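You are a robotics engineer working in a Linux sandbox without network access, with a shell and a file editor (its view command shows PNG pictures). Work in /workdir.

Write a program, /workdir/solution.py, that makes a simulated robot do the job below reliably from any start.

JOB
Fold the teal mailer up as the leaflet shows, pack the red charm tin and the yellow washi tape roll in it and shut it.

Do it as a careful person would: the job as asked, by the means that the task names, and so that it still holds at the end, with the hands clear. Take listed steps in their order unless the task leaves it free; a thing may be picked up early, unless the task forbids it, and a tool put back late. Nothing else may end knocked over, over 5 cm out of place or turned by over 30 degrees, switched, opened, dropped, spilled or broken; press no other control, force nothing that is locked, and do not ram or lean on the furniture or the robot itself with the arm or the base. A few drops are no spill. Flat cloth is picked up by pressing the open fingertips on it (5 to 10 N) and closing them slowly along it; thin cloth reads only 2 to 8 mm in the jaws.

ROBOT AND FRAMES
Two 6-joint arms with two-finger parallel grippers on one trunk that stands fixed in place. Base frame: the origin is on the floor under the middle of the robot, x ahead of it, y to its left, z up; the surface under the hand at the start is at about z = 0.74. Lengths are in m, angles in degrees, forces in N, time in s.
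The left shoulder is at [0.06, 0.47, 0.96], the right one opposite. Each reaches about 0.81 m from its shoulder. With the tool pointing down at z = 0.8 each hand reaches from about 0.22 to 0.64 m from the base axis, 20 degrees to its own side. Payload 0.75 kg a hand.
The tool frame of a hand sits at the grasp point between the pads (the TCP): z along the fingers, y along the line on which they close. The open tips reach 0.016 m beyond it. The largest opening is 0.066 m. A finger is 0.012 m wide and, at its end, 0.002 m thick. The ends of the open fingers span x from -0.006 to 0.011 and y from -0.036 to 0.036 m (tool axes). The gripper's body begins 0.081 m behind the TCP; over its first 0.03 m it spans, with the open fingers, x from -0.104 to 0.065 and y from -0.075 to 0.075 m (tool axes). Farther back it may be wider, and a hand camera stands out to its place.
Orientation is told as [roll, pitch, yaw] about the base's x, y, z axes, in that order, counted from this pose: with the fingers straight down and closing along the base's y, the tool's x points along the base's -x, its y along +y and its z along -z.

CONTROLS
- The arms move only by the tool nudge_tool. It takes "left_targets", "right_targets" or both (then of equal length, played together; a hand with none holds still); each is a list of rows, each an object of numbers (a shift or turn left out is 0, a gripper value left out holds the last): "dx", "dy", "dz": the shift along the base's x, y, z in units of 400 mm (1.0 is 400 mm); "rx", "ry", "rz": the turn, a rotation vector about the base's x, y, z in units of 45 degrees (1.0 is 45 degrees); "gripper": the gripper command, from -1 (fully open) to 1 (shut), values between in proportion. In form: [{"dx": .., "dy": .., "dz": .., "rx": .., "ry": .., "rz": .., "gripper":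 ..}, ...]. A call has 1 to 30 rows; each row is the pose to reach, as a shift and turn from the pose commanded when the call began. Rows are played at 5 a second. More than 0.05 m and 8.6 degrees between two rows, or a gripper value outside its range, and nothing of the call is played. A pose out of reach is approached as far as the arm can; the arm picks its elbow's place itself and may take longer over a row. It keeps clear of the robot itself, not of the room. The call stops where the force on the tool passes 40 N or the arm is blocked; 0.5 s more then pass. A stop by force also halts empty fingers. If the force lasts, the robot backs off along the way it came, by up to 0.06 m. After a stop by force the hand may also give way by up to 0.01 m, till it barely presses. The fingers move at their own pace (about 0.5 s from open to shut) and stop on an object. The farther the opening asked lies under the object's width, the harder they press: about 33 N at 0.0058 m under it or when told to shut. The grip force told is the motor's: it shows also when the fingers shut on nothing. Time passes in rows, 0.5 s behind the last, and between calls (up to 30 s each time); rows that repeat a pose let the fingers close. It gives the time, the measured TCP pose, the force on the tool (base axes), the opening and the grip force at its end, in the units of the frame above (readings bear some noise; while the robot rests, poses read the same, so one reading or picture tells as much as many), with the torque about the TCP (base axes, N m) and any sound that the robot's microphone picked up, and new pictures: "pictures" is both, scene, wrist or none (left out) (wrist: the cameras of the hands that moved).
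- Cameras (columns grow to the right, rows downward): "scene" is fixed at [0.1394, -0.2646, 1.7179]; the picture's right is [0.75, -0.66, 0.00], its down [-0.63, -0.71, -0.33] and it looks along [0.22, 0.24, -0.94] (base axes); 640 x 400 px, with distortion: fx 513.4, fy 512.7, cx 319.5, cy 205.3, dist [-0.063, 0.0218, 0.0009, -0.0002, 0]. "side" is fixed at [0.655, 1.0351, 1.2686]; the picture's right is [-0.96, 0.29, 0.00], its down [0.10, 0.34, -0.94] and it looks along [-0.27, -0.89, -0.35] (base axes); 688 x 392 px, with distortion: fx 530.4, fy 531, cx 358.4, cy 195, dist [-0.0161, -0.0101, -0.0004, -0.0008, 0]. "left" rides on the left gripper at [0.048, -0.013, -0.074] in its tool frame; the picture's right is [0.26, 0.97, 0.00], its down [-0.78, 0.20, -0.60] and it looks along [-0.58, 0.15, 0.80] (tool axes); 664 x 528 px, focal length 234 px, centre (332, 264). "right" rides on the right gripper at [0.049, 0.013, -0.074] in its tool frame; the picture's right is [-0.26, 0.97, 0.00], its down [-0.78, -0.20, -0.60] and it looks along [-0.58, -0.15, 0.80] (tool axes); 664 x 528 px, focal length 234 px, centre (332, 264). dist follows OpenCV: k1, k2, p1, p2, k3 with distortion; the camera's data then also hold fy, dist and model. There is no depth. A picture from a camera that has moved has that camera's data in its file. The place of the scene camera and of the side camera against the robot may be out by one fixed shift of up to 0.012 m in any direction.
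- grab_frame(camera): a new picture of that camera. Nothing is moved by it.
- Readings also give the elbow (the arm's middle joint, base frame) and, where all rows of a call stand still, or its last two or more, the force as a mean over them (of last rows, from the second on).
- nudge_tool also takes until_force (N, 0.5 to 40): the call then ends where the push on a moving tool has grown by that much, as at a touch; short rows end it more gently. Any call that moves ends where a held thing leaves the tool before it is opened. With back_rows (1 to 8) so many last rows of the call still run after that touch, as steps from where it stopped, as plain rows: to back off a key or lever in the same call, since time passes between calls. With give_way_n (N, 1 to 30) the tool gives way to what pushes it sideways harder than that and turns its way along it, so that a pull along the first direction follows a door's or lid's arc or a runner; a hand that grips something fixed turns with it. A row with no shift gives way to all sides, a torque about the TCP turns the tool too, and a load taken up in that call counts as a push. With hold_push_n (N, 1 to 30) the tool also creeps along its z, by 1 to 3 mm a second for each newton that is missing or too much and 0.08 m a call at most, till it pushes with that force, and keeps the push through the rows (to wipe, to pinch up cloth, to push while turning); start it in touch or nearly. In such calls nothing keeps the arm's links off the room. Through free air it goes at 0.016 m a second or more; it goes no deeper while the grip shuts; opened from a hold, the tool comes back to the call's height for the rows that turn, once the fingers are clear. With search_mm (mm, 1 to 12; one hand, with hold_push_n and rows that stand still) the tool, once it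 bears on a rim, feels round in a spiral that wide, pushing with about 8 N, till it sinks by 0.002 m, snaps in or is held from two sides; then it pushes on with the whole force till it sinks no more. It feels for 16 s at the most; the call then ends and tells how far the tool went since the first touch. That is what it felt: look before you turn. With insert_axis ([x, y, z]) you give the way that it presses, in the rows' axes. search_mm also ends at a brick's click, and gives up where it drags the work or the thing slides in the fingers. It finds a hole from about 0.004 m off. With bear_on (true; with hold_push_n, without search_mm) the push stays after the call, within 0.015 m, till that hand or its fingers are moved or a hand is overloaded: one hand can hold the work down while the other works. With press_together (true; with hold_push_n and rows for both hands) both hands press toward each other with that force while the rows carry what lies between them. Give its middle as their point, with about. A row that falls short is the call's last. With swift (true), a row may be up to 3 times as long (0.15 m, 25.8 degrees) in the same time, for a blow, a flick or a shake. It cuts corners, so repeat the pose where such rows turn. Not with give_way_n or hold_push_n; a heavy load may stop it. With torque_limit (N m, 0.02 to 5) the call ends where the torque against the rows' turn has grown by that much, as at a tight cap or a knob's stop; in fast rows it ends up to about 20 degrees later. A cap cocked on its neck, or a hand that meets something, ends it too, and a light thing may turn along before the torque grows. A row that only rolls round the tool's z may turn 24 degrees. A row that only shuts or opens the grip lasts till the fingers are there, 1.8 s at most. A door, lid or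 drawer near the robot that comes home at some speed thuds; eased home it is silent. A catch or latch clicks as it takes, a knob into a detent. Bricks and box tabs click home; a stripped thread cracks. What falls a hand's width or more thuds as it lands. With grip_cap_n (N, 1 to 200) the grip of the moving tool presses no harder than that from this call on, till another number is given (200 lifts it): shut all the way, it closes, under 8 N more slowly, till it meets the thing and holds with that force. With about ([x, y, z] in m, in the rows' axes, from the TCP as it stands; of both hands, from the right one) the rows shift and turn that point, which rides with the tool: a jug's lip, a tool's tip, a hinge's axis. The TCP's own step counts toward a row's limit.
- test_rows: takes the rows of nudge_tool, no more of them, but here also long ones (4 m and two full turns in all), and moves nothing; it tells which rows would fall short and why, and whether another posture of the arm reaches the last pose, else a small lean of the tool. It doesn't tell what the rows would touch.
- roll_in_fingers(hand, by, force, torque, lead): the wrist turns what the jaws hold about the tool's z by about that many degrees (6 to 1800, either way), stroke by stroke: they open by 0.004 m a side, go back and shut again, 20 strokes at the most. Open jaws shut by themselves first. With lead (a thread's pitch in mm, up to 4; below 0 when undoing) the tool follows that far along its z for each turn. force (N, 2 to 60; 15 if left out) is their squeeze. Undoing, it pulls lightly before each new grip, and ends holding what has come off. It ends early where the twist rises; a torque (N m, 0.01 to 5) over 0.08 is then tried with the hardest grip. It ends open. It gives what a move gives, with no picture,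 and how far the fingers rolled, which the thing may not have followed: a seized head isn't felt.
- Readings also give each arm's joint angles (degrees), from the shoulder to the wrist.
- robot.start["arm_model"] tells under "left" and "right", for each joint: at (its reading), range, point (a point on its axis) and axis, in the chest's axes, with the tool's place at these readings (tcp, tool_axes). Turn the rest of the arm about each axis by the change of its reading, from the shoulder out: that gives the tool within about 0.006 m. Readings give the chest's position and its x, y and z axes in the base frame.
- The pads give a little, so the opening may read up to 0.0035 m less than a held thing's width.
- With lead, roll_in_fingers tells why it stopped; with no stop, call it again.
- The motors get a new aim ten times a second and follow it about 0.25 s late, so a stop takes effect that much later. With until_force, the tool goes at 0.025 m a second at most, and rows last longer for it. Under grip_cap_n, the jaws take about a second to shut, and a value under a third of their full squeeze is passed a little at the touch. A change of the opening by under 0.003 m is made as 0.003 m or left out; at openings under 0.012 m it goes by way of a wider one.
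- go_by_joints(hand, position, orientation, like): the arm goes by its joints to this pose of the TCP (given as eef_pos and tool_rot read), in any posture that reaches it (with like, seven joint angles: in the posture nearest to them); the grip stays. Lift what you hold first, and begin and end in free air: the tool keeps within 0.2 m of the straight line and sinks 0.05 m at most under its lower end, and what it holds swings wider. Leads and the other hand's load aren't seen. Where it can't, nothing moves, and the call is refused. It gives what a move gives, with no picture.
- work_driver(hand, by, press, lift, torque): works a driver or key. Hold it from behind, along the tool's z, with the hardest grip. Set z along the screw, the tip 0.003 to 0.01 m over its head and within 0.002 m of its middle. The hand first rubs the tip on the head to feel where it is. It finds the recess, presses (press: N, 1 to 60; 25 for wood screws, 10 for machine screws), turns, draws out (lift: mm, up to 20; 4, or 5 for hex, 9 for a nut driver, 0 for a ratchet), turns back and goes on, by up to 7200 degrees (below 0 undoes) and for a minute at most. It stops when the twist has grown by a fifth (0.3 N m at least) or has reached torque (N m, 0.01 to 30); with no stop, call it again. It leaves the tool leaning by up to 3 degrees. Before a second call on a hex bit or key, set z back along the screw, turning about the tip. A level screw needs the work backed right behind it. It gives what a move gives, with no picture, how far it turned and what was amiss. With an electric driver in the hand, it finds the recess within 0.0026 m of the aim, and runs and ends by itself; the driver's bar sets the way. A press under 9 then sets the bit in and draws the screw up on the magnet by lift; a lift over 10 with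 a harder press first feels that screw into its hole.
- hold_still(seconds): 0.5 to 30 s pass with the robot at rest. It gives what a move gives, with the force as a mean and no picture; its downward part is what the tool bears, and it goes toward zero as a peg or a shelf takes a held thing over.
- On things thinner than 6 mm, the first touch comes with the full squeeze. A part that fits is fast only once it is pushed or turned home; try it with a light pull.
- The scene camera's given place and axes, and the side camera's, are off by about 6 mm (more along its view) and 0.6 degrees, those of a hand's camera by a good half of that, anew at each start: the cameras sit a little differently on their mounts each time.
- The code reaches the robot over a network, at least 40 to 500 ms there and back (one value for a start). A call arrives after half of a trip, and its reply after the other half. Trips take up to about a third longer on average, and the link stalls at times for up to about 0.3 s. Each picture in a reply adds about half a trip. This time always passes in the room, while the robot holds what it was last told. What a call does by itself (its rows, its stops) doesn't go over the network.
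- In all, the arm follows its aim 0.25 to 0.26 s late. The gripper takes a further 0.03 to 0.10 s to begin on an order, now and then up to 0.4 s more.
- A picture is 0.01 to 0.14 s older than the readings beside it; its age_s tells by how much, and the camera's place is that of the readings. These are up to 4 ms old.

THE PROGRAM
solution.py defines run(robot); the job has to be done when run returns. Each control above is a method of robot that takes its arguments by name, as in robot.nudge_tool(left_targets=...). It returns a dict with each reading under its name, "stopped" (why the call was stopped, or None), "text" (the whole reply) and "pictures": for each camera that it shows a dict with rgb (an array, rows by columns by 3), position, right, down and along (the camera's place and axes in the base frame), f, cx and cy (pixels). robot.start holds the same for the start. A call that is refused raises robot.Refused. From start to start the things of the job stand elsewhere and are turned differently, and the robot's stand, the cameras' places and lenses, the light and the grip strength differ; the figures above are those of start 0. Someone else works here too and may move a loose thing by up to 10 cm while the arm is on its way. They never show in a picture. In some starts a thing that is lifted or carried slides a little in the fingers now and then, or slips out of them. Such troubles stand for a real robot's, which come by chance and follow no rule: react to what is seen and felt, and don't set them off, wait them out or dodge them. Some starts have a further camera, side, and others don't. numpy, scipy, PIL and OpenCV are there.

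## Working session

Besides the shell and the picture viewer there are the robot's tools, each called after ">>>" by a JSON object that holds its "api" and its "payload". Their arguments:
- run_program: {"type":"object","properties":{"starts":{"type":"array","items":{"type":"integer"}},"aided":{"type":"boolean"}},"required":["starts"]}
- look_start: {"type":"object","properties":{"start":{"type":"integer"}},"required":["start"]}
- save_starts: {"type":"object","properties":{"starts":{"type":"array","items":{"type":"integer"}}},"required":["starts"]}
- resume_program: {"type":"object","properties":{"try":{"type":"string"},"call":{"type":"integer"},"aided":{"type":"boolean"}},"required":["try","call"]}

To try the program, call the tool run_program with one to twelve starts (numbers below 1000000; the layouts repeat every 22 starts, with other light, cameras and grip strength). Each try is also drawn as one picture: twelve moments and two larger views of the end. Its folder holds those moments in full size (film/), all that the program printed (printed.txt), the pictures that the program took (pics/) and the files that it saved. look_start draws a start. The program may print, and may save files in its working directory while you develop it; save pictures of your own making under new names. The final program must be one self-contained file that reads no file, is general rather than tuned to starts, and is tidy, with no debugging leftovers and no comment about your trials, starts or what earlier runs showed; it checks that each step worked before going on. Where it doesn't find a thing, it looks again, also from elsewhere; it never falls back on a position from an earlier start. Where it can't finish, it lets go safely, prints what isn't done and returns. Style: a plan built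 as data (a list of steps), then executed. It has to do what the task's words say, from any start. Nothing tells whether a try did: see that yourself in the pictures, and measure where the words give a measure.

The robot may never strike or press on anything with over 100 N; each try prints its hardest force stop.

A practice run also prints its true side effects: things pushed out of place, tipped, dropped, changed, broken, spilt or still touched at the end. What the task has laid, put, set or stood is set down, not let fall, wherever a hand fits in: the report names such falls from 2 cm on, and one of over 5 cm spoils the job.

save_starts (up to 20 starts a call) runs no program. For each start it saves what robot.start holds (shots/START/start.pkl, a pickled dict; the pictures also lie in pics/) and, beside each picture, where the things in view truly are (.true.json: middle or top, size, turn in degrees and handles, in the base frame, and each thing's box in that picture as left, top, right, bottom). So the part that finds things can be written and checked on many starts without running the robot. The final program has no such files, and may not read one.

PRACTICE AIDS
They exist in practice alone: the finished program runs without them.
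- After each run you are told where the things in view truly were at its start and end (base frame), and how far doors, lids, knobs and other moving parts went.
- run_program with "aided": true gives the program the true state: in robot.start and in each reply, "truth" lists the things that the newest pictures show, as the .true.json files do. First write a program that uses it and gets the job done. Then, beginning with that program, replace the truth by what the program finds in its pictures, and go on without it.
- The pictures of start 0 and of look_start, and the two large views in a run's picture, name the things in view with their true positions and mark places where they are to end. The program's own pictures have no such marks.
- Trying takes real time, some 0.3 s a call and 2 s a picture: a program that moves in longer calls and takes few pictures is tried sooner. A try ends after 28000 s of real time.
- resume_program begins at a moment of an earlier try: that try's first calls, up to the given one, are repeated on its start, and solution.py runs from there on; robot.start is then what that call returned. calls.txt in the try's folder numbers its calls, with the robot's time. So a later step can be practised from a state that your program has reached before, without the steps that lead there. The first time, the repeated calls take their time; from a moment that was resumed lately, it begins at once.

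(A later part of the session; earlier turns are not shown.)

```bash
cd /workdir; sed -n 1,300p src/4_steps.py
```

```text
# ---------------------------------------------------------------- looking about

def upright_pinch(tilt=0):
    """Axes for jaws that close across a side wall, leaning away from the lid."""
    return rot(-Y, np.interp(tilt, [0, 10, 20, 30, 45], [22, 21, 16, 10, 0])) @ tool(90, tilt, np.interp(tilt, [8, 20, 35, 45], [0, 22, 22, 0]))


OVER_BOX = tool(180, 12, 180)


def stand_off(hand, aside=215, height=125):
    hand.jump(hand.fixed(vec(np.clip(hand.rig.world.place[0] - 20, 300, 400), aside, height), tool(90, 25, -90)))
    if hand.width < WIDE - 5:
        hand.grip(WIDE)


def survey(rig, creases=()):
    """Looks with all cameras; where the mailer is not made out, from farther off and doubting every crease."""
    for vantage in ((), (270, 170), (320, 130)):
        for hand in rig.hands.values():
            stand_off(hand, *vantage)
        with suppress(Failed):
            return rig.look("scene", *SIGN, creases=creases)
        creases = CREASES
    raise Failed("the mailer cannot be made out")


def find_blank(rig):
    for hand in rig.hands.values():
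        hand.jump(hand.fixed(vec(320, 290, 200), tool(90, 15, -90)))
    rig.world = World()
    views = rig.shoot("scene", *SIGN)
    rig.world.search(views[0], np.arange(-180, 180, 8))
    rig.world = rig.world.fitted(views[:1]).revised(views)


def calibrate(rig):
    """Views the flat blank from the postures that the hands will work in."""
    for hand in rig.hands.values():
        for at, axes in (((330, 170, 70), tool(90, 42)), ((330, 100, 70), upright_pinch()), ((370, 120, 110), OVER_BOX),
                         ((350, 80, 170), tool(90, 18, -90))):
            hand.jump(hand.fixed(vec(*at), axes))
            rig.look(hand.side, slip=0)
        stand_off(hand)


def withdraw(rig):
    """Lowers what is carried, lets go, and backs both hands out along their fingers."""
    for hand in sorted(rig.hands.values(), key=lambda hand: hand.bearing):
        if hand.carrying:
            with suppress(Failed, rig.robot.Refused):
                hand.shift((8 - hand.aimed().at[2]) * Z, step=5, until_force=10)
        hand.take_stock()
        way = hand.now()
        loose = way.moved(12 * Z) if hand.bearing else way.moved(gap=min(hand.width + 12, WIDE))
        hand.bearing, hand.carrying = 0, False
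        if way.at[1] < 200 or way.at[2] < 100:
            clear = loose.backed(70)
            aside = clear.moved(np.maximum(vec(-np.inf, 210, 120) - clear.at, 0))
            for ways in ([loose, loose, clear], [aside]):
                with suppress(Failed, rig.robot.Refused):
                    hand.go(*ways, step=15)


# ---------------------------------------------------------------- bringing the mailer within reach

def rolled(world, side):
    angles = world.angles
    return angles[f"{side} outer"] > 80 and angles[f"{side} top"] + angles[f"{side} inner"] > 165


def is_latched(side, rig):
    return f"{side} inner" in rig.locked


def drag(rig, station):
    """Slides the open mailer with a fingertip of each hand."""
    world, press = rig.world, 8
    turn, shift = wrap(station[2] - world.place[2]), vec(*(station - world.place)[:2], 0)
    spots = [(-30, 170), (0, 170), (35, 170)]
    if abs(world.angles["back"]) < 8:
        spots += [(0, 120), (35, 120), (85, 115), (180, 108)]

    def along(hand, way, t):
        A = rot(Z, SIGN[hand.side] * turn * t)
        return way.moved(A @ way.at - way.at + hand.frame()[1].T @ shift * t, axes=A @ way.axes)

    def room(hand, way):
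        ends = np.array([hand.target(along(hand, way, t)).p for t in (0, 1)])
        reach = np.linalg.norm((ends - shoulder(hand.side))[:, :2], axis=1)
        return min(*(ends[:, 0] - 260), *(570 - reach), *(reach - 280))

    def pulling(hand, way, t):
        heading = along(hand, way, t + 0.01).at - along(hand, way, t).at
        return along(hand, way, t).moved(force=press * (0.3 * heading / np.linalg.norm(heading) - Z))

    ways = {}
    for side, hand in rig.hands.items():
        axes = rot(Z, -SIGN[side] * np.clip(world.place[2] + turn / 2, -10, 10)) @ tool(90, 5)
        ways[hand] = max((Way(vec(u, v, CARD), axes, 0) for u, v in spots), key=partial(room, hand))
        hand.jump(ways[hand].moved(80 * Z))
    rig.touch(ways)
    shares = np.linspace(0, 1, int(max(np.linalg.norm(shift) / 20, abs(turn) / 8)) + 2)
    rig.move({hand: [hand.aimed().moved(force=-press * Z)] + [pulling(hand, hand.aimed(), t) for t in shares] for hand in ways}, step=12, rest=2)
    rig.move({hand: [hand.aimed().moved(hand.lag() * [-0.8, -0.8, 0], force=hand.frame()[1].T @ hand.load[:3])] for hand in ways}, step=6, rest=2)
    rig.move({hand: [hand.now().moved(force=-2 * Z), hand.now().moved(60 * Z)] for hand in ways}, rest=0)
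    world.suppose(station)


def carry(hand, station):
    """Slides the box by a finished side wall."""
    way = Way(vec(-14, 85, 38), upright_pinch(), 34)
    hand.jump(way.moved((-20, 0, 62)))
    hand.go(way.moved((-13, 0, 42)), way, step=12)
    hand.grip(0)
    hand.rig.world.suppose(station)
    hand.go(way.moved(gap=0), step=12, turn=3)
    hand.grip(30)
    hand.shift((-15, 0, 55), (-30, 90, 75), rest=0)


def bring(rig, station):
    for _ in range(4):
        if (np.abs(rig.world.place - station) < (14, 20, 7)).all():
            return
        finished = [hand for hand in rig.hands.values() if is_latched(hand.side, rig)]
        if finished:
            carry(max(finished, key=lambda hand: SIGN[hand.side] * -rig.world.place[1]), station)
        else:
            drag(rig, station)
        survey(rig)
    raise Failed("the mailer would not slide to where the hands reach it")


# ---------------------------------------------------------------- front and back wall

BACK_HINGE, FRONT_HINGE = vec(56.5, 0, 1.5), vec(-56.5, 0, 1.5)


def spoke(out, angle):
    return out * cos(angle) + Z * sin(angle)


def hold_down(hand, at=(-8, 14), axes=leaning(100, 24, 180), force=11):
    way = Way(vec(*at, CARD), axes, 0)
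    hand.jump(way.moved((-15, 170 - at[1], 100)))
    hand.go(way.moved((-15, 25, 85)), way.moved(30 * Z), rest=0)
    hand.hold(way, force)


def leave(hand):
    hand.release()
    hand.shift((-10, 5, 35), (-25, 20, 70), (-30, 200 - hand.aimed().at[1], 85), rest=0)


def prise(hand, creases, hinge, out, radius, axes, push, lift, goals=(12, 24, 36), fade=0.0, enough=7):
    """Lifts a flat flap by friction: one fingertip pushes on its cut edge and rides up in an arc."""
    rig, finger = hand.rig, WIDE / 2 * np.sign(axes[:, 1] @ out)
    beside = Way(vec(*hinge, 0) + (radius + 9) * out, axes, WIDE, finger)
    hand.jump(beside.moved(45 * Z))
    for _ in range(4):
        rig.look(hand.side, creases=creases)
        if sum(rig.world.angles[name] for name in creases) > enough:
            return
        hand.go(beside.moved(25 * Z), rest=0)
        rig.touch({hand: beside})
        hand.go(beside.moved(-9 * out, force=-push * out - 4 * Z), step=4, rest=2, share=1.12)
        centre, angle = (hand.now(finger).at - radius * out) * [1, 1, 0], 0
        for goal in goals:
            force = min(goal / 18, 1) * lift * spoke(out, goal + 90) - push * (1 - fade * goal) * spoke(out, (angle + goal) / 2)
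            hand.go(replace(beside, at=centre + radius * spoke(out, goal), force=force), step=4)
            arm = hand.now(finger).at - centre
            angle = np.degrees(np.arctan2(arm[2], arm @ out))
        hand.go(replace(beside, at=centre + radius * spoke(out, angle) + 10 * out), beside.moved(8 * out + (goals[-1] + 8) * Z), step=10)
        rig.world.expect({creases[0]: 0.5 * goals[-1]})
    raise Failed(f"the {creases[0]} would not come off the table")


def tip_back_wall(hand):
    """Gets a finger under the back ear and raises the back wall far enough for the ear to be gripped."""
    def under(angle, v=68, **settings):
        turned = min(angle, 90)
        return Way(BACK_HINGE + 42 * spoke(X, angle - 4) + v * Y, tool(90, 48 + turned / 15, -turned), WIDE, WIDE / 2, **settings)

    def flat(*at, **settings):
        return replace(under(0), at=vec(*at), **settings)

    hold_down(hand.other, (-25, 20), leaning(98, 15, -163))
    prise(hand, [f"{hand.side} back ear"], (80, 85), Y, 52, tool(90, 12), 6, 1.7)
    hand.jump(flat(88, 165, 25))
    hand.rig.touch({hand: flat(88, 150, 0)})
    hand.go(flat(88, 150, 5), flat(90, 130, 4), flat(96, 100, 3.5, force=-Y), flat(98, 70, 5, force=Z - 4 * Y), step=8)
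    hand.go(*(under(angle, force=spoke(X, angle + 90) * min(1 + angle / 25, 4)) for angle in range(20, 101, 20)), step=8, turn=5)
    hand.rig.wait(2)
    hand.go(under(72), under(46, 72), under(46, 160).moved(30 * Z), under(46, 200).moved(60 * Z), step=14, rest=0)
    leave(hand.other)


def raise_back_wall(hand):
    """Grips the back ear, carries the mailer forward by it and folds the wall far over, so that it stays up."""
    def pinch(wall, ear, gap=0, strain=0):
        A = rot(-Y, wall) @ rot(X, ear)
        moment = strain * min(0.1 + (wall - 60) * 0.0025, 0.35)
        axes = A @ rot(Z, 43) @ [[0, 0, -1], [1, 0, 0], [0, -1, 0]]
        return Way(BACK_HINGE + 85 * Y + A @ [28, 31, 0], axes, gap, force=-Z * moment / 0.113, moment=-Y * moment)

    world = hand.rig.world
    way = pinch(world.angles["back"] + 4, world.angles[f"{hand.side} back ear"] - 3, 36)
    hand.jump(way.backed(70), flipped=True)
    hand.rig.look(hand.side, slip=2)
    hand.go(way.backed(50), way, step=12)
    hand.grip(0)
    hand.go(pinch(70, 10, strain=1), pinch(72, 10).moved(2 * Z), step=12, turn=5, rest=0)
    world.suppose(WALL_STATION)
    hand.go(pinch(72, 10).moved(2 * Z), pinch(75, 8, strain=1), step=12, turn=5)
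    hand.go(*(pinch(*angles, strain=1) for angles in ((95, 0), (120, -10), (135, -18), (151, -25))), turn=5)
    hand.rig.wait(10)
    hand.go(pinch(135, -18), pinch(115, -5), pinch(92, 8))
    hand.grip(30)
    hand.go(pinch(92, 8, 30).backed(70), rest=0)


def raise_front_wall(hand):
    """Prises the wall up, the fingertip's low corner leading, gets behind it and folds it far over."""
    def behind(radius, angle, rise=0, push=(0, 0, 0)):
        axes = rot(-X, 15) @ tool(180, 22, -90)
        return Way(FRONT_HINGE + radius * spoke(-X, angle) + vec(0, -20, rise), axes, WIDE, -WIDE / 2, push)

    hold_down(hand.other, (5, 68), leaning(86, 38, 22), 12)
    prise(hand, ["front"], (-56.5, -42), -X, 58.5, rot(Z, -8) @ rot(-X, 13) @ tool(180, 12, -90), 9, 4)
    hand.go(behind(70, 0, 20), behind(68, 0, 4), behind(53, 0, 4, 2 * X), behind(42, 25, 0, 3.6 * X), step=6)
    hand.go(*(behind(42, angle - 3, 0, spoke(-X, angle + 90) * (1.8 + angle / 36)) for angle in (50, 75, 100, 125, 155)), step=8)
    hand.rig.wait(10)
    hand.go(behind(42, 125), behind(42, 100), behind(42, 75), behind(42, 75, 60), step=10, rest=0)
    hand.shift((20, 200, 20), rest=0)
    leave(hand.other)


# ---------------------------------------------------------------- ears and side walls

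EAR_FOLDED, WALL_UPRIGHT = 76, 83


def fold_ear(hand, wall):
    """Sweeps an ear far inwards with the shut fingers, low down by its root."""
    def against(lean, ear, height=None, push=0):
        u, t = (1 if wall == "back" else -1), np.clip(ear / 140, 0, 1)
        height = height or np.interp(ear, [0, 85, 136], [16 + 6 * u, 15.5 + 2.5 * u, 12])
        at = BACK_HINGE + 85 * Y + rot(-Y, lean) @ [height, 40 * cos(ear), 40 * sin(ear)]
        axes = leaning(102 + 14 * t, np.interp(ear, [0, 85, 136], [52, 44, 47]), 3 * t) if u > 0 else leaning(np.interp(ear, [0, 60, 140], [112, 98, 88]), 41, 32 * t)
        return Way(at * [u, 1, 1], axes, 0, force=push * vec(-u * cos(ear), -sin(ear), -0.7 * (ear > 90)))

    lean, start = hand.rig.world.angles[wall], hand.rig.world.angles[f"{hand.side} {wall} ear"] - 35
    way = against(lean, min(start, 30))
    way = way.moved(-12 * X * (wall == "front"))
    hand.jump(way.moved((0, 55, 36)))
    hand.rig.look(hand.side, slip=3)
    hand.go(way.moved((0, 30, 10)), way, step=12, rest=0)
    hand.go(*(against(min(lean + ear / 10, 87), ear, push=0.5 + ear / 79) for ear in (0, 30, 60, 85, 110, 140) if ear > min(start, 30)), step=9)
    hand.rig.wait(4)
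    hand.go(against(85, 100, 12), against(85, 60, 16), against(85, 60, 16).moved((0, 45, 36)), step=12, rest=0)
    hand.rig.world.expect({f"{hand.side} {wall} ear": 86})


def fold_ears(hand):
    hold_down(hand.other)
    for wall in ("back", "front"):
        if hand.rig.world.angles[f"{hand.side} {wall} ear"] < EAR_FOLDED:
            fold_ear(hand, wall)
    hand.shift((0, 40, 50), rest=0)
    leave(hand.other)


def straighten_walls(hand):
    """Nudges the walls upright again; the back one by way of the lid's wing."""
    hold_down(hand.other)
    if hand.rig.world.angles["front"] < WALL_UPRIGHT + 2:
        way = Way(vec(-100, 60, 42), tool(90, 15), 0)
        hand.jump(way.moved((0, 60, 58)))
        hand.go(way.moved(40 * Z), way, way.moved(15 * X), step=14, rest=0)
        hand.go(way.moved(35 * X, force=2.5 * X), step=6, rest=2)
        hand.go(way.moved((15, 5, 3)), way.moved((20, 110, 68)), step=20, rest=0)
    if hand.rig.world.angles["back"] < WALL_UPRIGHT + 2:
        way = Way(vec(112, 110, 120), tool(80, 35, 50), 0)
        hand.jump(way.moved((-7, 65, 5)))
        hand.go(way, way.moved(-72 * X, force=-X), step=12, rest=2)
        hand.go(way.moved(-37 * X), way.moved((-37, 80, 15)), step=20, rest=0)
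    leave(hand.other)


def on_side(angle, radius, tilt, gap, finger, push=0, u=-15):
    """A fingertip at the side flap, which turns about the foot of the outer wall."""
    return Way(vec(u, 88.2, 1.5) + radius * spoke(Y, angle), tool(90, tilt), gap, finger * gap / 2, push * spoke(Y, angle + 90))


def raise_side(hand):
    """Lifts the side flap and folds it past upright, so that it rests high enough for a finger to get behind."""
    hold_down(hand.other)
```

```bash
cd /workdir; sed -n 300,600p src/4_steps.py
```

```text
    hold_down(hand.other)
    prise(hand, [f"{hand.side} inner", f"{hand.side} top"], (-10, 150.5), Y, 61, tool(90, 12), 8, 2.5, (12, 24, 36, 50), 1 / 120, 10)
    hand.go(on_side(10, 140, 42, WIDE, 1), on_side(1.2, 136, 42, WIDE, 1), step=12, rest=0)
    arc = ((1.5, 115, 42, WIDE), (5, 98, 42, WIDE), (15, 86, 42, WIDE), (40, 82, 40, 60), (70, 80, 38, 50), (98, 80, 38, 40))
    hand.go(*(on_side(*point, 1, 1 + point[0] / 100) for point in arc), step=9)
    hand.rig.wait(2)
    hand.go(*(on_side(angle, radius, 42, 50, 1) for angle, radius in ((70, 85), (45, 95), (30, 140))), step=14, rest=0)


def roll_side(hand):
    """One finger rolls the inner wall over and down while the other backs the outer wall."""
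    def rolling(bend, along, tilt, u):
        at, axes = vec(u, 82, 60.6) + rot(X, bend) @ [0, 1.5, along], upright_pinch(tilt)
        gap = np.clip((89.7 - at[1]) / axes[1, 1], 0, WIDE)
        hand.go(Way(at, axes, gap, -gap / 2, -2.5 * sin(bend) * Z), step=5, turn=3)
        if np.abs(hand.lag()).max() > 18:
            raise Failed(f"the {hand.side} inner wall jammed")

    hand.go(on_side(36, 125, 50, WIDE, -1), on_side(42, 95, 50, WIDE, -1), step=14, rest=0)
    hand.go(*(on_side(angle, 80, 50, WIDE, -1, 1 + angle / 100, u) for angle, u in ((55, -17), (80, -20), (105, -24))), step=8)
    for point in ((75, 36, 48, -22), (90, 38, 41, -20), (105, 42, 33, -17), (120, 46, 24, -13)):
        rolling(*point)
    leave(hand.other)
    for point in ((135, 49, 14, -12), (148, 51, 5, -11), (158, 52, 0, -10)):
        rolling(*point)


def latch_side(hand):
    """A low pinch brings the tabs over their slots and, eased and slid down, draws them in; a press on the
    inner edge of the wall's top seats it."""
    rig, side = hand.rig, hand.side
    home = {f"{side} {name}": 90 for name in ("outer", "top", "inner", "front ear", "back ear")}
    for gap in (20, 13, 0, 15):
        hand.go(Way(vec(-10, min(89.7 - gap / 2, 85), 19), upright_pinch(), gap), turn=2, rest=2)
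    rig.world.expect(home, 2)
    rig.look(side, slip=10)
    hand.go(Way(vec(-7, 85, 21), upright_pinch()), step=6)
    hand.grip(0)
    rig.look(side, slip=8)
    hand.grip(0, squeeze=9)
    way = hand.now()
    upright = rot(Y, np.clip(0.7 * (-7 - way.at[0]), 0, 10)) @ way.axes
    hand.go(way.moved(force=-7 * Z), way.moved(-3 * Z, axes=upright, force=-10 * Z), step=3, turn=3, rest=3)
    hand.go(hand.now())
    hand.grip(14)
    hand.go(way.moved(gap=14), way.moved(gap=44), way.moved(gap=44), way.moved(60 * Z))
    rig.look(side, slip=6)
    way = Way(vec(-25, 59, 55), upright_pinch(42), 0)
    hand.go(way.moved((0, 5, 35)), way.moved(8 * Z), rest=0)
    hand.go(way.moved(force=-14 * Z), step=4, rest=3)
    hand.go(way.moved(25 * Z), way.moved((0, 111, 55)), rest=0)
    if "click" in rig.heard:
        rig.locked.update(home)


def fold_side(hand):
    hand.rig.heard = ""
    if rolled(hand.rig.world, hand.side):
        above = Way(vec(-6, 76, 85), upright_pinch(), 40)
        hand.jump(above)
        hand.go(above, above.moved(-66 * Z), step=12)
    else:
        raise_side(hand)
        roll_side(hand)
    latch_side(hand)


# ---------------------------------------------------------------- the tin and the tape roll

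Grip = namedtuple("Grip", "offset open width slide")
LIKE = 0.56
PLACES_IN_BOX = {TIN: vec(4, -22, CARD), TAPE: vec(4, 43, CARD)}
GRIPS = {TIN: Grip(0, WIDE, 48, 0), TAPE: Grip(20, 26, 9, 10)}
PARKING = vec(370, 355, 5)


def find(rig, thing):
    """Looks for a thing in the last pictures, then from over one part of the table after another."""
    vantages = [(hand, at) for at in ((330, 300, 170), (380, 150, 240), (400, 400, 170), (300, 200, 200)) for hand in rig.hands.values()]
    views = rig.views
    for hand, at in vantages:
        seen = max(rig.world.spot(view, thing) for view in views)
        if seen.likeness > LIKE:
            return seen
        hand.jump(hand.fixed(vec(*at), tool(90, 5, -20)))
        views = rig.shoot("scene", hand.side)
        stand_off(hand)
    raise Failed(f"the {thing.name} is nowhere to be seen")


def grasp(hand, thing, middle, spin):
    """The grip on a thing whose middle is given in the base's mirrored axes."""
    grip, turn = GRIPS[thing], rot(Z, spin)
    return hand.fixed(middle - turn @ Y * grip.offset, turn @ OVER_BOX, gap=grip.open)


def spin_for(hand, thing, seen):
    """The least spin about the vertical that suits the thing and that the wrist's range allows."""
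    x, y = (vec(*seen.place, 0) - shoulder(hand.side))[:2] * [1, SIGN[hand.side]]
    least = 16 + np.degrees(np.arctan2(y, x))
    return least + (SIGN[hand.side] * seen.yaw - least) % 180 if any(thing.half) else max(least, 0)


def check_held(hand, thing):
    hand.carrying = -5 < hand.width - GRIPS[thing].width < 8
    if not hand.carrying:
        raise Failed(f"the {thing.name} is not in the fingers")


def fetch(rig, thing):
    """Hovers over the thing until it is seen to lie where expected, grips it, and takes it, just above
    the table, to the parking place, where the hand has room to turn it square."""
    seen = find(rig, thing)
    for _ in range(5):
        hand = rig.hands["left" if seen.place[1] > 0 else "right"]
        spin = spin_for(hand, thing, seen)
        hand.jump(grasp(hand, thing, hand.mirror @ vec(*seen.place, 65), spin))
        earlier, seen = seen, rig.world.spot(rig.shoot(hand.side)[0], thing)
        if seen.likeness < LIKE:
            stand_off(hand)
            seen = find(rig, thing)
        elif np.linalg.norm(np.subtract(seen.place, earlier.place)) < 12:
            break
    else:
        raise Failed(f"the {thing.name} does not stay where it is seen")
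    spin += wrap(2 * SIGN[hand.side] * (seen.yaw - earlier.yaw)) / 2 * any(thing.half)
    middle = hand.mirror @ vec(*seen.place, 5)
    way = grasp(hand, thing, middle, spin)
    hand.go(way.moved(30 * Z), way, step=10, turn=8, rest=2)
    hand.grip(0)
    check_held(hand, thing)
    route = [grasp(hand, thing, middle + (PARKING - middle) * t, spin + (5 - spin) * t) for t in np.linspace(0, 1, 5)]
    hand.go(*(way.moved(10 * Z, gap=None) for way in route), step=20, turn=7, rest=0)
    check_held(hand, thing)
    return hand


def set_down(hand, thing, way):
    check_held(hand, thing)
    hand.go(way.moved(7 * Z), way.moved(force=-2 * Z), step=7, rest=2)
    hand.grip(hand.width + 10)
    hand.carrying = False


def is_clear(thing, rig):
    return abs(find(rig, thing).place[1]) > 315


def clear_away(thing, rig):
    hand = fetch(rig, thing)
    set_down(hand, thing, hand.aimed().moved(-10 * Z))
    hand.shift(60 * Z, rest=0)


def is_packed(thing, rig):
    origin, R = rig.world.frame()
    return (np.abs(R.T @ (vec(*find(rig, thing).place, TABLE) - origin))[:2] < (35, 60)).all()


def pack(thing, rig):
    """Lowers the thing where the fingers have room and slides it out of the wings' way."""
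    hand = fetch(rig, thing)
    rig.look("scene", hand.other.side, slip=2)
    way = Way(hand.mirror @ PLACES_IN_BOX[thing] + vec(0, -GRIPS[thing].offset, 5.5), OVER_BOX)
    beside = replace(way, at=vec(-8, 160, 15))
    hand.go(beside, step=25, rest=0)
    check_held(hand, thing)
    hand.go(beside.moved(62 * Z), way.moved((-8, 0, 69)), way.moved(15 * Z), way.moved(7 * Z), step=25, rest=0)
    way = way.moved(-GRIPS[thing].slide * hand.mirror @ Y)
    set_down(hand, thing, way)
    hand.go(way.moved((-5, 0, 30)), way.moved((-18, 0, 85)), way.moved((-30, 170, 95)), step=15, rest=0)


# ---------------------------------------------------------------- the lid

LID_HINGE, LID_LENGTH = vec(56.5, 0, 60.5), 109.8


def lid_angle(world):
    """From upright, 0, to shut, 90."""
    return world.angles["back"] + world.angles["lid"] - 90


def on_lid(lid, along, off=1.5):
    return LID_HINGE + rot(-Y, lid) @ [off, 0, along]


def on_tuck(lid, tuck, along, off=1.5):
    return on_lid(lid, LID_LENGTH, 0) + rot(-Y, lid + tuck) @ [off, 0, along]


def crease_tuck(hand):
    """Pinches the tuck flap from the side and bends it, while the flat wings prop the lid on the walls."""
    def pinch(lid, tuck, gap=0, down=0):
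        A = rot(-Y, lid + tuck)
        z, x = -A @ [0, cos(22), sin(22)], -A @ [0, sin(22), -cos(22)]
        return Way(on_tuck(lid, tuck, 27, 0) + 52 * Y, np.c_[x, np.cross(z, x), z], gap, force=-down * Z)

    world = hand.rig.world
    way = pinch(lid_angle(world), world.angles["tuck"], 40)
    hand.jump(way.backed(70))
    hand.rig.look(hand.side, slip=2)
    hand.go(way.backed(50), way, step=12)
    hand.grip(0)
    hand.go(*(pinch(lid, tuck, 0, down) for lid, tuck, down in ((7, 30, 1), (5, 60, 4), (0, 90, 7), (-4, 112, 8)) if tuck > world.angles["tuck"]), turn=5)
    hand.rig.wait(3)
    hand.go(pinch(0, 90, 0, 3), pinch(2, 66))
    hand.grip(30)
    hand.go(pinch(2, 66, 30).backed(60), pinch(2, 66, 30).moved((-30, 140, 20)), rest=0)


def fold_wing(hand):
    """Sweeps a wing far inwards while the other hand holds the box down by way of the tin, and looks along its edge."""
    def against(wing, lid=0, out=30, push=0):
        t = np.clip(wing / 148, 0, 1)
        at = LID_HINGE + 2 * X + rot(-Y, lid - 2) @ (vec(0, 77, 27) + rot(Z, wing) @ [3.5, out, 0])
        return Way(at, leaning(54 + 62 * t, 64, 26 + 8 * t), 0, force=-push * vec(cos(wing), sin(wing), 0))

    holder, crease = hand.other, f"{hand.side} wing"
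    on_tin = Way(holder.mirror @ (PLACES_IN_BOX[TIN] + vec(-2, 5, TIN.height)), tool(168, 20, 172), 0)
    holder.jump(replace(on_tin, at=vec(-30, 170, 105)))
    holder.go(on_tin.moved((-32, 0, 79)), on_tin.moved((-8, 0, 40)), rest=0)
    holder.hold(on_tin, 13)
    start = min(hand.rig.world.angles[crease] - 25, 40)
    way = against(start, out=32)
    hand.jump(way.moved((15, 70, 15)))
    hand.rig.look(hand.side, slip=3)
    hand.go(way.moved((10, 45, 8)), way, step=12, rest=0)
    arc = ((0, 0, 0.7), (30, 5, 2.3), (60, 5, 3.8), (90, 0, 3.8), (120, -4, 3.5), (150, -8, 4.2))
    hand.go(*(against(wing, lid, push=push) for wing, lid, push in arc if wing > start), step=6)
    hand.rig.wait(5)
    hand.go(against(110, -3), against(80), against(55), against(55).moved((-5, 50, 15)), against(55).moved((-20, 90, 60)), step=12, rest=0)
    leave(holder)
    hand.rig.world.expect({crease: 60}, 12)
    hand.jump(Way(vec(-70, 105, 125), tool(90, 10), WIDE))
    hand.grip(WIDE)
    hand.rig.look(hand.side, "scene", creases=[crease])


def astride(tilt):
    """Axes for jaws that straddle the crease between lid and tuck, leaning towards the robot by `tilt`."""
    return rot(-Y, tilt) @ tool(90, 22, -90)


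def shut_lid(hand):
    """One fingertip on the tuck draws the lid down and curls the tuck into the box, which the other hand
    backs from behind; the second finger then presses the lid home."""
    def steering(lid, tuck, tilt, gap=62, along=28):
        at = on_tuck(lid, tuck, along)
        levers = [np.cross(at - hinge, Y)[::2] for hinge in (on_tuck(lid, tuck, 0, 0), LID_HINGE)]
        forward, up = np.linalg.solve(levers, [2.5 * max(tuck - rest, 0), 3.8 * max(lid - start, 0)])
        return Way(at, astride(tilt), gap, -gap / 2, (forward, 0, up))

    def pressing(lid, along, tilt, gap, down):
        return Way(on_lid(lid, along), astride(tilt), gap, gap / 2, -down * Z)

    rig, backer, start, rest = hand.rig, hand.other, lid_angle(hand.rig.world), hand.rig.world.angles["tuck"]
    way = steering(start, rest, -3).moved(force=0 * Z)
    hand.jump(way.moved((-30, 128, 50)))
    hand.go(way.moved((-10, 10, 35)), way.moved(8 * Z), step=15, rest=0)
    hand.go(*(steering(lid, tuck, tilt) for lid, tuck, tilt in ((10, rest + 6, -3), (25, rest + 12, -3), (40, 76, -4), (52, 78, -6)) if lid > start), step=8)
    behind = Way(vec(59, 0, 50), leaning(62, 43, 120), 0)
    backer.jump(behind.moved((30, 160, 50)))
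    backer.go(behind.moved((25, 30, 15)), behind.moved(12 * X), step=20, rest=0)
    backer.go(behind, step=4)
    rig.world.expect({"lid": 50, "tuck": 80}, 5)
    rig.look(hand.side, backer.side, slip=5)
    curling = [steering(*point) for point in ((53, 90, -3, 56), (53, 105, 2, 50), (53, 118, 6, 46))]
    entering = [steering(*point).moved(force=(2, 0, -3.5)) for point in ((62, 116, 9, 46), (70, 113, 15, 46), (76, 112, 13, 46, 20))]
    for way in curling + entering + [pressing(78, 62, 10, 52, 4), pressing(80, 66, 0, 64, 4)]:
        rig.move({hand: [way], backer: [backer.aimed().moved(force=-way.force[0] * X)]}, step=5, turn=4)
    backer.go(behind.moved(12 * X), behind.moved((25, 30, 15)), behind.moved((10, 190, 60)), rest=0)
    hand.go(pressing(84, 72, 0, WIDE, 5), pressing(91, 76, 0, WIDE, 9), step=6, turn=4)
    rig.wait(8)
    hand.shift(25 * Z, (0, 170, 100), rest=0)


def press_lid(hand):
    way = Way(on_lid(lid_angle(hand.rig.world), 85), tool(90, 15, -90), 0)
    hand.jump(way.moved((0, 100, 60)))
    hand.go(way.moved(30 * Z), way.moved(5 * Z), rest=0)
    hand.go(replace(way, at=on_lid(91, 85), force=-9 * Z), step=4)
    hand.rig.wait(8)
    hand.shift(25 * Z, (0, 170, 80), rest=0)
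```

```bash
cd /workdir; cat dev.py cfg.py x1.py build.py ev.py; cat resume.txt | tail -3; cat sl.py st.sh sm.py
```

```text
# ---- development hooks
import os, pickle, inspect, time, glob
np.set_printoptions(precision=0, suppress=True, linewidth=250)
SH = {'front': 'F', 'back': 'B', 'lid': 'Lid', 'tuck': 'T'}
for _s in SIGN:
    _c = _s[0].upper()
    SH.update({f'{_s} front ear': f'e{_c}F', f'{_s} back ear': f'e{_c}B', f'{_s} outer': f'o{_c}', f'{_s} top': f't{_c}', f'{_s} inner': f'i{_c}', f'{_s} wing': f'w{_c}'})
LONG = {n: 'teal mailer ' + {'front': 'front wall', 'back': 'back wall', 'tuck': 'tuck flap'}.get(n, n.replace('outer', 'outer wall').replace('inner', 'inner wall').replace('top', 'wall top').replace('wing', 'lid wing')) for n in SH}
class D: n = 0; truth = {}; shown = {}; looks = []; step = 0; guard = False; exp = None; stop = 99; shift = 0; fresh = set()
def log(*a):
    with open('log.txt', 'a') as f: f.write(' '.join(map(str, a)) + '\n')
def I(v): return ','.join(f'{x:.0f}' for x in np.round(v) + 0)
def true_place():
    m = D.truth.get('teal mailer')
    return None if m is None else np.r_[np.array(m['centre'][:2]) * 1000, (m['yaw'] + 180) % 180 - 90]
def true_angles(fresh=False): return {n: D.truth[LONG[n]]['now'] for n in SH if LONG[n] in (D.fresh if fresh else D.truth)}
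def caller():
    skip = {'caller', 'dev_call', 'play', 'move', 'go', 'swing', 'shift', '<lambda>', '<genexpr>', '<listcomp>', 'wait'}
    out = []; f = inspect.currentframe()
    while f and len(out) < 2:
        if f.f_code.co_name not in skip: out.append(f.f_code.co_name)
        f = f.f_back
    return '/'.join(out[::-1])
_call = Rig.call
def dev_call(self, control, **kw):
    D.n += 1
    try: r = _call(self, control, **kw)
    except Exception as e:
        log(D.n, 'REFUSED', control, caller(), str(e)[:300]); raise
    D.fresh = {t['name'] for t in r.get('truth') or []}; D.truth.update({t['name']: t for t in r.get('truth') or []})
    if control != 'grab_frame':
        ch = {n: a for n, a in true_angles().items() if abs(a - D.shown.get(n, 0)) > 1.5}; D.shown.update(ch)
        hs = [h for h in self.hands.values() if h.side + '_targets' in kw]
        t = ' '.join(f"{h.side[0]}:e({I(h.lag())}) w{h.width:.0f} {np.linalg.norm(r[h.side + '_wrist_force']):.0f}N" for h in hs) or kw.get('hand', '')
        tp = true_place(); m = D.truth.get('teal mailer', {})
        log(D.n, f"{r['clock']:.0f}s", caller(), t, '|', '' if tp is None else I(tp - self.world.place), f"tilt{m['tilt']}" if m.get('tilt') else '', '|', ' '.join(f'{SH[n]}={a:.0f}' for n, a in ch.items()),
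            *[l[:200] for l in r['text'].split('\n') if 'heard' in l or 'reach' in l], 'STOP ' + r['stopped'][:100] if r['stopped'] else '')
    return r
Rig.call = dev_call
_shoot = Rig.shoot
def dev_shoot(self, *cams):
    n = D.n; V = _shoot(self, *cams)
    D.last = [dict(name=v.name, png=cv2.imencode('.png', v.lens['rgb'])[1], n=n + 1 + i, lens={k: x for k, x in v.lens.items() if k != 'rgb'}, read={k: x for k, x in self.reply.items() if k[:5] in ('left_', 'right')}) for i, v in enumerate(V)]
    return V
Rig.shoot = dev_shoot
_look = Rig.look
def dev_look(self, *cams, creases=(), slip=4):
    before = deepcopy(self.world.__dict__); t = time.process_time(); err = None
    try: _look(self, *cams, creases=creases, slip=slip)
    except Failed as e: err = e
    w = self.world
    pickle.dump(dict(before=before, views=D.last, creases=list(creases), slip=slip, truth=D.truth, fresh=D.fresh, step=D.step, after=w.__dict__, n=D.n), open('looks.pkl', 'ab'))
    tp, ta = true_place(), true_angles(True)
    bad = {n: a for n, a in ta.items() if abs(a - w.angles[n]) > 3 and n not in self.locked}
    log(D.n, 'LOOK', ''.join(c[0] for c in cams), I(w.place), 'err', '' if tp is None else np.round(w.place - tp, 1).tolist(), 'ag', [round(float(w.agreement([v])), 2) for v in self.views], f'{time.process_time() - t:.1f}s',
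        ' '.join(f'{SH[n]}={w.angles[n]:.0f}' + (f'({ta[n]:.0f})' if n in ta else '') for n in SH if n in creases or n in bad))
    if err: log('   POOR FIT'); raise err
    if D.guard:
        for n, a in bad.items():
            if abs(a - w.angles[n]) > 6 and 'top' not in n and 'inner' not in n: w.expect({n: a}, 3); log('   GUARD', n)
    if creases == () and slip > 4: save(self, 'looked')
Rig.look = dev_look
_spot = World.spot
def dev_spot(self, view, thing):
    s = _spot(self, view, thing); t = D.truth.get(thing.name)
    if s.likeness > 0.4: log(D.n, 'SPOT', thing.name[:3], view.name, f'{s.likeness:.2f}', I(s.place), '' if t is None else 'err ' + I(np.array(s.place) - np.array(t['centre'][:2]) * 1000))
    return s
World.spot = dev_spot
def save(rig, tag):
    st = dict(world=rig.world.__dict__, hands={s: {k: v for k, v in h.__dict__.items() if k != 'rig'} for s, h in rig.hands.items()}, locked=rig.locked, n=D.n, step=D.step, truth=D.truth, reply={k: v for k, v in rig.reply.items() if k != 'pictures'})
    pickle.dump(st, open(f'state{D.n}.pkl', 'wb')); log(f'=== {D.n} {tag}')
_survey = survey
def survey(rig, creases=()):
    _survey(rig, creases); save(rig, 'surveyed')
_print = print
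def print(*a): _print(*a); log('PRINT', *a)
def load(robot):
    rig = Rig(robot); D.truth = {t['name']: t for t in robot.start.get('truth') or []}
    if robot.start['clock'] > 0:
        start = os.getcwd().split('_start')[-1]
        f = [l for l in open('/workdir/resume.txt').read().split() if f'_start{start}/' in l][-1]
        st = pickle.load(open('/workdir/runs/' + f, 'rb')); rig.world.__dict__.update(st['world']); D.n, D.step = st['n'], st['step']; rig.locked = st.get('locked', {}); D.truth = {**st['truth'], **D.truth}; rig.reply = {**st['reply'], **rig.reply}
        for s, h in st['hands'].items(): rig.hands[s].__dict__.update(h)
        rig.shoot('scene', *SIGN); D.n -= 0
    return rig
def run(robot):
    D.rig = rig = load(robot); first = D.step + (D.step > 6 and D.shift)
    if D.exp and D.exp(rig) is None: return
    for D.step, step in list(enumerate(PLAN))[first:D.stop]:
        log(f'##### {D.step} {step.name}')
        if not carry_out(rig, step):
            withdraw(rig); print('Not done:', step.name); return
    print('finished')
def ta(*names): t = true_angles(); log('   ', ' '.join(f'{SH[n]}={t[n]:.1f}' for n in names), 'grip', [D.rig.reply[s + '_grasp_force'] for s in SIGN], [round(h.width, 1) for h in D.rig.hands.values()])
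def snap(cam, name): cv2.imwrite(f'{name}.png', D.rig.call('grab_frame', camera=cam)['pictures'][cam]['rgb'][:, :, ::-1])
D.guard=False; D.stop=99
def exp(rig):
    hand = rig.hands['right']
    def steering(lid, tuck, tilt, gap=62, along=28):
        at = on_tuck(lid, tuck, along)
        levers = [np.cross(at - hinge, Y)[::2] for hinge in (on_tuck(lid, tuck, 0, 0), LID_HINGE)]
        forward, up = np.linalg.solve(levers, [2.5 * max(tuck - rest, 0), 3.8 * max(lid - start, 0)])
        return Way(at, astride(tilt), gap, -gap / 2, (forward, 0, up))
    for variant, dz in (('new', 9), ('old', 5), ('new', 5), ('new', -3), ('old', 9), ('old', 0), ('new', 0)):
        t = true_angles(); start, rest = t['lid'] + t['back'] - 90, t['tuck']; p0 = true_place()
        way = steering(start, rest, -3).moved(dz * Z, force=0 * Z)
        hand.jump(way.moved((-30, 128, 50)))
        hand.go(way.moved((-10, 10, 35)), way.moved(8 * Z), step=15, rest=0)
        if variant == 'old': hand.go(*(steering(lid, tuck, -3).moved(dz * Z) for lid, tuck in ((10, rest + 6), (22, rest + 11))), step=8)
        else: hand.go(*(steering(lid, tuck, -3, along=25).moved(dz * Z, force=-(0.6 + lid / 30) * Z) for lid, tuck in ((start + 2, rest + 14), (12, rest + 19), (22, rest + 24))), step=5)
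        log('RES', variant, dz, f'from {start:.0f},{rest:.0f}', 'lag', I(hand.lag()), 'slide', I(true_place() - p0)); ta('lid', 'tuck')
        hand.go(way.moved(10 * Z), way.moved((-10, 10, 40)), way.moved((-30, 128, 50)), rest=0)
        rig.world.state[PLACE] += true_place() - p0
        rig.wait(3)
D.exp = exp
import sys,glob
s=''.join(open(f).read() for f in sorted(glob.glob('/workdir/src/[1-5]_*.py')))
for extra in sys.argv[1:]: s+='\n\n'+open('/workdir/'+extra).read()
open('/workdir/solution.py','w').write(s); compile(s,'solution.py','exec'); print(len(s.split('\n')),'lines')
# ev.py RUN... : replay looks with creases, list the errors
exec(open('dv.py').read())
import sys
exec(open('dev.py').read().split('class D')[0].split('\n',3)[3])
def replay(run,L):
    w=world_of(L['before']); slip,creases=L['slip'],L['creases']; locked={n:a for n,a in L['after']['angles'].items() if L['after']['doubt'][n]<0.55 and a>85}
    w.loosen(slip,slip/2.5); w.doubt={n:min(np.hypot(d,10 if n in creases else slip/2),12) for n,d in w.doubt.items()}; w.expect(locked,0.5)
    V=views_of(run,L,w); return w.revised(V,[c for c in creases if c not in locked]),V
def truth(L): return {n:L['truth'][LONG[n]]['now'] for n in SH if LONG[n] in L['truth']}
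if __name__=='__main__':
    for a in sys.argv[1:]:
        if '=' in a: exec(a); continue
        run,_,ns=a.partition(':')
        for L in looks(run):
            if not L['creases'] or 'n' not in L or (ns and str(L['n']) not in ns.split(',')): continue
            t=time.process_time(); w,V=replay(run,L); T=truth(L)
            bad=[f"{SH[n]}={w.angles[n]:.0f}({T[n]:.0f})" for n in L['creases'] if n in T and abs(w.angles[n]-T[n])>4 and 'top' not in n and 'inner' not in n]
            if bad or ns: print(run,L['n'],*bad,'err',w.place-true_place(L),f'{time.process_time()-t:.1f}s')
066_start16/state442.pkl
070_start14/state480.pkl
070_start18/state461.pkl
exec(open('dv.py').read())
import sys
# sl.py RUN N... : overlays of logged looks (after state)
run=sys.argv[1]; ims=[]; raw='raw' in sys.argv
for L in looks(run):
    if str(L.get('n')) in sys.argv[2:]:
        w=world_of(L['after'])
        for v in views_of(run,L,w): ims.append(v.lens['rgb'][:,:,::-1].copy() if raw and v.name!='scene' else draw(w,v))
mont(ims,'v/a.png',min(3,len(ims)),1 if len(ims)<3 else 0.8)
#!/bin/bash
# st.sh RUN STEP : changed lines of a step
awk "/##### $2 /{f=1;print;next} /#####/{f=0} f" runs/$1/log.txt | grep -E "LOOK|[A-Za-z]=[-0-9]|PRINT|STOP|heard|tilt|REFUSED|reach" | sed -e 's/carry_out\///; s/ w0 / /g; s/  */ /g; s/ err / e/; s/, /,/g' | cut -c1-${3:-130}
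import sys,re,glob
# per start: per step: duration, surveys, prise lifts, drags, prints
for d in sorted(glob.glob(f'runs/{sys.argv[1]}_start*')):
    L=open(d+'/log.txt').read().split('##### ')[1:]; out=[]
    for s in L:
        n=s.split()[0]; t=re.findall(r'^\d+ (\d+)s',s,re.M)
        if not t: continue
        f=''
        dr=len(re.findall(r'bring/drag',s))//2+len(re.findall(r'carry/grip',s))//2
        su=s.count('surveyed')-dr; pr=len(re.findall(r'prise/touch',s))//2
        if dr: f+=f'd{dr}'
        if su>1: f+=f'x{su}'
        if pr>1: f+=f'p{pr}'
        if 'PRINT' in s.replace('PRINT finished',''): f+='!'
        if f: out.append(f'{n}:{f}')
    print(d[5:],t[-1] if t else '',' '.join(out),'|',[l[6:100] for l in open(d+'/log.txt') if l.startswith('PRINT')][:2])
```

```bash
cd /workdir; awk '/##### 17 /{f=1} f' runs/070_start14/log.txt | sed -e 's/carry_out\///' | cut -c1-170 | head -60; ls runs/070_start14 runs/070_start14/pics | head -60 | tr '\n' ' '
```

```text
##### 17 tuck the lid in
481 953s shut_lid/jump right | -3,-2,0  |  
482 956s shut_lid r:e(-1,0,0) w62 13N | -3,-2,0  |  
483 961s shut_lid r:e(5,3,0) w62 5N | -40,-3,0  | B=91 Lid=5 T=64 
484 964s shut_lid/jump left | -40,-3,0  |  
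485 967s shut_lid l:e(-2,-1,1) w0 11N | -41,-3,0  | T=66 
486 968s shut_lid l:e(1,0,1) w0 16N | -41,-3,0  |  
488 LOOK rl 354,0,0 err [41.2, 2.7, 0.3] ag [0.02, 0.0] 2.1s F=86(90) B=87(91) Lid=50(5) T=80(67)
   POOR FIT
PRINT tuck the lid in: the mailer is not seen where it should be
489 974s withdraw l:e(-1,-3,6) w12 14N | -41,-3,0  |  
490 977s withdraw l:e(-2,-2,7) w12 11N | -41,-3,0  |  
491 980s withdraw r:e(-6,2,-9) w66 7N | -46,-6,-1  | Lid=2 T=62 
492 983s withdraw r:e(-6,0,-8) w66 9N | -46,-6,-1  |  
493 987s stand_off/jump left | -46,-6,-1  |  
494 988s stand_off/grip l:e(0,0,0) w66 5N | -46,-6,-1  |  
495 990s stand_off/jump right | -46,-6,-1  |  
498 LOOK slr 354,0,0 err [46.2, 5.7, 1.3] ag [0.24, 0.09, 0.16] 6.6s Lid=50 T=80 wL=94(93) wR=95(95)
   POOR FIT
499 999s stand_off/jump left | -46,-6,-1  |  
500 1000s stand_off/jump right | -46,-6,-1  |  
503 LOOK slr 330,-3,-2 err [21.7, 3.1, -0.7] ag [0.71, 0.27, 0.39] 6.4s F=74 B=80 Lid=36 T=16 eLF=90(90) eLB=90(90) oL=90(90) tL=90(90) iL=90(89) wL=84(93) eRF=90(90) eRB
=== 503 surveyed
504 1009s shut_lid/jump right | -22,-3,1  |  
505 1012s shut_lid r:e(0,0,0) w62 10N | -21,-2,1  | T=68 
506 1016s shut_lid r:e(19,8,-2) w62 5N | -26,-2,1  | Lid=6 T=66 
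507 1019s shut_lid/jump left | -27,-3,1  |  
508 1021s shut_lid l:e(-1,0,2) w0 11N | -27,-3,1  | T=68 
509 1023s shut_lid l:e(3,2,1) w0 14N | -30,-2,2  |  
511 LOOK rl 330,-3,-2 err [29.7, 2.1, -2.7] ag [0.0, 0.0] 2.8s F=74(90) B=80(91) Lid=50(5) T=80(69) wL=84(93) wR=88(95)
   POOR FIT
PRINT tuck the lid in: the mailer is not seen where it should be
512 1029s withdraw l:e(-4,-4,6) w12 13N | -31,-2,3  | T=71 
513 1033s withdraw l:e(-2,-5,5) w12 10N | -31,-2,3  |  
514 1035s withdraw r:e(-2,3,-8) w66 7N | -32,-4,2  | Lid=2 T=63 
515 1038s withdraw r:e(-4,1,-9) w66 9N | -32,-4,2  |  
516 1042s stand_off/jump left | -32,-4,2  |  
517 1043s stand_off/grip l:e(0,0,0) w66 5N | -32,-4,2  |  
518 1044s stand_off/jump right | -32,-4,2  |  
521 LOOK slr 319,-5,0 err [21.4, 2.3, 0.2] ag [0.75, 0.45, 0.38] 8.5s Lid=35 T=120 wL=97(93) wR=99(95)
=== 521 surveyed
522 1056s shut_lid/jump right | -21,-2,0  |  
523 1059s shut_lid r:e(-1,0,1) w62 8N | -21,-2,0  | Lid=-0 
524 1062s shut_lid r:e(2,-1,1) w62 6N | -43,-1,0  | Lid=4 
525 1065s shut_lid/jump left | -44,-1,0  | T=65 
526 1067s shut_lid l:e(-2,-1,1) w0 10N | -44,-1,0  |  
527 1069s shut_lid l:e(-1,-1,2) w0 13N | -44,-1,0  |  
529 LOOK rl 319,-5,0 err [44.4, 1.3, 0.2] ag [0.04, 0.0] 3.3s F=73(90) B=82(91) Lid=50(4) T=80(66) wL=97(93) wR=99(95)
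   POOR FIT
PRINT tuck the lid in: the mailer is not seen where it should be
530 1076s withdraw l:e(1,0,7) w12 13N | -45,-1,0  | T=67 
531 1079s withdraw l:e(3,-1,4) w12 10N | -45,-1,0  |  
532 1082s withdraw r:e(-6,0,-7) w66 7N | -48,-3,-1  | Lid=2 T=63 
533 1086s withdraw r:e(-6,1,-8) w66 8N | -48,-3,-1  |  
534 1088s stand_off/jump left | -48,-3,-1  |  
535 1090s stand_off/grip l:e(1,1,-1) w66 6N | -48,-3,-1  |  
536 1092s stand_off/jump right | -48,-3,-1  |  
539 LOOK slr 290,-6,-1 err [19.2, 2.2, -0.3] ag [0.7, 0.36, 0.41] 8.0s Lid=32 T=116 wL=100(93) wR=100(95)
=== 539 surveyed
540 1102s shut_lid/jump right | -19,-2,0  |  
runs/070_start14: calls.txt film film.png log.txt looks.pkl pics printed.txt solution.py state10.pkl state108.pkl state128.pkl state142.pkl state170.pkl state196.pkl state222.pkl state242.pkl state278.pkl state281.pkl state287.pkl state297.pkl state309.pkl state31.pkl state345.pkl state348.pkl state354.pkl state364.pkl state376.pkl state401.pkl state422.pkl state436.pkl state458.pkl state480.pkl state503.pkl state52.pkl state521.pkl state539.pkl state557.pkl state78.pkl  runs/070_start14/pics: 000_left.json 000_left.png 000_right.json 000_right.png 000_scene.json 000_scene.png 000_side.json 000_side.png 004_scene.json 004_scene.png 005_left.json 005_left.png 006_right.json 006_right.png 010_scene.json 010_scene.png 011_left.json 011_left.png 012_right.json 
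```

```bash
cd /workdir; for s in 12 15 17 18 20 21 2 9 16; do echo "-- $s"; awk '/##### 17 /{f=1} f' runs/070_start$s/log.txt | sed -e 's/carry_out\///' | cut -c1-150 | head -9 | grep -v jump; done; tail -3 runs/070_start14/log.txt
```

```text
-- 12
##### 17 tuck the lid in
474 984s shut_lid r:e(-1,0,-1) w62 14N | -7,-2,0  |  
475 990s shut_lid r:e(-2,0,0) w62 5N | -10,-2,0  | B=91 Lid=49 T=89 
477 996s shut_lid l:e(-3,-1,0) w0 12N | -10,-2,0  |  
478 997s shut_lid l:e(0,0,1) w0 16N | -10,-2,0  |  
480 LOOK rl 362,0,1 err [6.4, 2.5, 0.5] ag [0.46, 0.89] 0.5s Lid=54(50) T=84(87)
=== 480 looked
-- 15
##### 17 tuck the lid in
473 960s shut_lid r:e(0,-1,0) w62 14N | -3,-6,-1  |  
474 965s shut_lid r:e(0,0,0) w62 6N | -3,-6,-1  | B=91 Lid=49 T=86 
476 971s shut_lid l:e(-2,-1,2) w0 12N | -3,-6,-1  |  
477 972s shut_lid l:e(1,0,1) w0 17N | -3,-6,-1  |  
479 LOOK rl 357,1,0 err [1.7, 6.4, 0.9] ag [0.52, 0.9] 0.5s Lid=54(50) wL=95(92)
=== 479 looked
-- 17
##### 17 tuck the lid in
471 838s shut_lid r:e(-1,0,0) w62 15N | -8,-6,-1  |  
472 842s shut_lid r:e(1,-1,2) w62 8N | -8,-6,-1  | B=91 Lid=46 T=90 
474 848s shut_lid l:e(-1,-2,2) w0 12N | -8,-6,-1  | Lid=48 T=88 
475 849s shut_lid l:e(2,0,0) w0 17N | -8,-6,-1  |  
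477 LOOK rl 361,0,0 err [6.8, 4.8, 0.4] ag [0.67, 0.72] 0.5s wL=95(92)
=== 477 looked
-- 18
##### 17 tuck the lid in
463 821s shut_lid r:e(-1,0,1) w62 12N | -2,-1,0  |  
464 825s shut_lid r:e(5,3,0) w62 6N | -36,-1,-2  | B=91 Lid=7 T=62 
466 831s shut_lid l:e(-1,-1,0) w0 11N | -37,-1,-2  |  
467 832s shut_lid l:e(0,0,0) w0 16N | -37,-1,-2  | T=64 
469 LOOK rl 363,-3,0 err [37.2, 1.1, 2.3] ag [0.1, 0.0] 2.7s B=87(91) Lid=50(7) T=80(64)
   POOR FIT
-- 20
##### 17 tuck the lid in
482 953s shut_lid r:e(0,0,0) w62 15N | -5,1,0  |  
483 958s shut_lid r:e(0,0,0) w62 7N | -5,1,0  | B=91 Lid=48 T=85 
485 964s shut_lid l:e(-1,-1,1) w0 13N | -5,1,0  |  
486 966s shut_lid l:e(1,0,2) w0 17N | -5,1,0  | T=83 
488 LOOK rl 361,-2,-1 err [3.3, -1.9, -0.6] ag [0.67, 0.64] 0.3s 
=== 488 looked
-- 21
##### 17 tuck the lid in
481 927s shut_lid r:e(0,0,0) w62 13N | -4,1,0  |  
482 932s shut_lid r:e(0,-1,2) w62 7N | -4,1,0  | B=91 Lid=47 T=86 
484 937s shut_lid l:e(-2,-1,1) w0 11N | -4,1,0  |  
485 939s shut_lid l:e(1,1,1) w0 17N | -4,1,0  |  
487 LOOK rl 363,-1,0 err [2.5, -1.5, -0.2] ag [0.63, 0.61] 0.5s 
=== 487 looked
-- 2
##### 17 tuck the lid in
508 1031s shut_lid r:e(0,-1,3) w62 10N | 1,1,0  |  
509 1035s shut_lid r:e(-1,0,1) w62 6N | 1,1,0  | B=91 Lid=48 T=85 
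511 1041s shut_lid l:e(-3,-2,0) w0 12N | 1,1,0  | T=84 
512 1043s shut_lid l:e(1,-1,1) w0 19N | 1,1,0  | Lid=50 
514 LOOK rl 361,1,0 err [-2.0, 0.7, -0.2] ag [0.65, 0.75] 0.5s 
=== 514 looked
-- 9
##### 17 tuck the lid in
534 1009s shut_lid r:e(-1,-1,1) w62 12N | 4,4,0  |  
535 1014s shut_lid r:e(0,0,0) w62 6N | 4,4,0  | B=91 Lid=48 T=82 
537 1020s shut_lid l:e(0,0,2) w0 14N | 4,4,0  | Lid=50 T=80 
538 1021s shut_lid l:e(1,0,1) w0 18N | 4,4,0  |  
540 LOOK rl 364,-2,0 err [-6.0, -3.9, -0.4] ag [0.68, 0.87] 0.4s 
=== 540 looked
-- 16
##### 17 tuck the lid in
520 968s shut_lid r:e(0,0,1) w62 13N | 0,1,0  |  
521 973s shut_lid r:e(1,0,0) w63 5N | -2,1,0  | B=91 Lid=47 T=87 
523 979s shut_lid l:e(-1,-1,0) w0 12N | -2,1,0  | T=86 
524 980s shut_lid l:e(1,0,0) w0 16N | -2,1,0  |  
526 LOOK rl 362,3,-1 err [-0.1, -2.0, -0.5] ag [0.66, 0.67] 0.4s 
=== 526 looked
557 LOOK slr 259,-6,-2 err [16.8, 2.8, -1.1] ag [0.71, 0.24, 0.43] 7.7s Lid=31 T=120 wL=100(93) wR=99(95)
=== 557 surveyed
PRINT Not done: tuck the lid in
```

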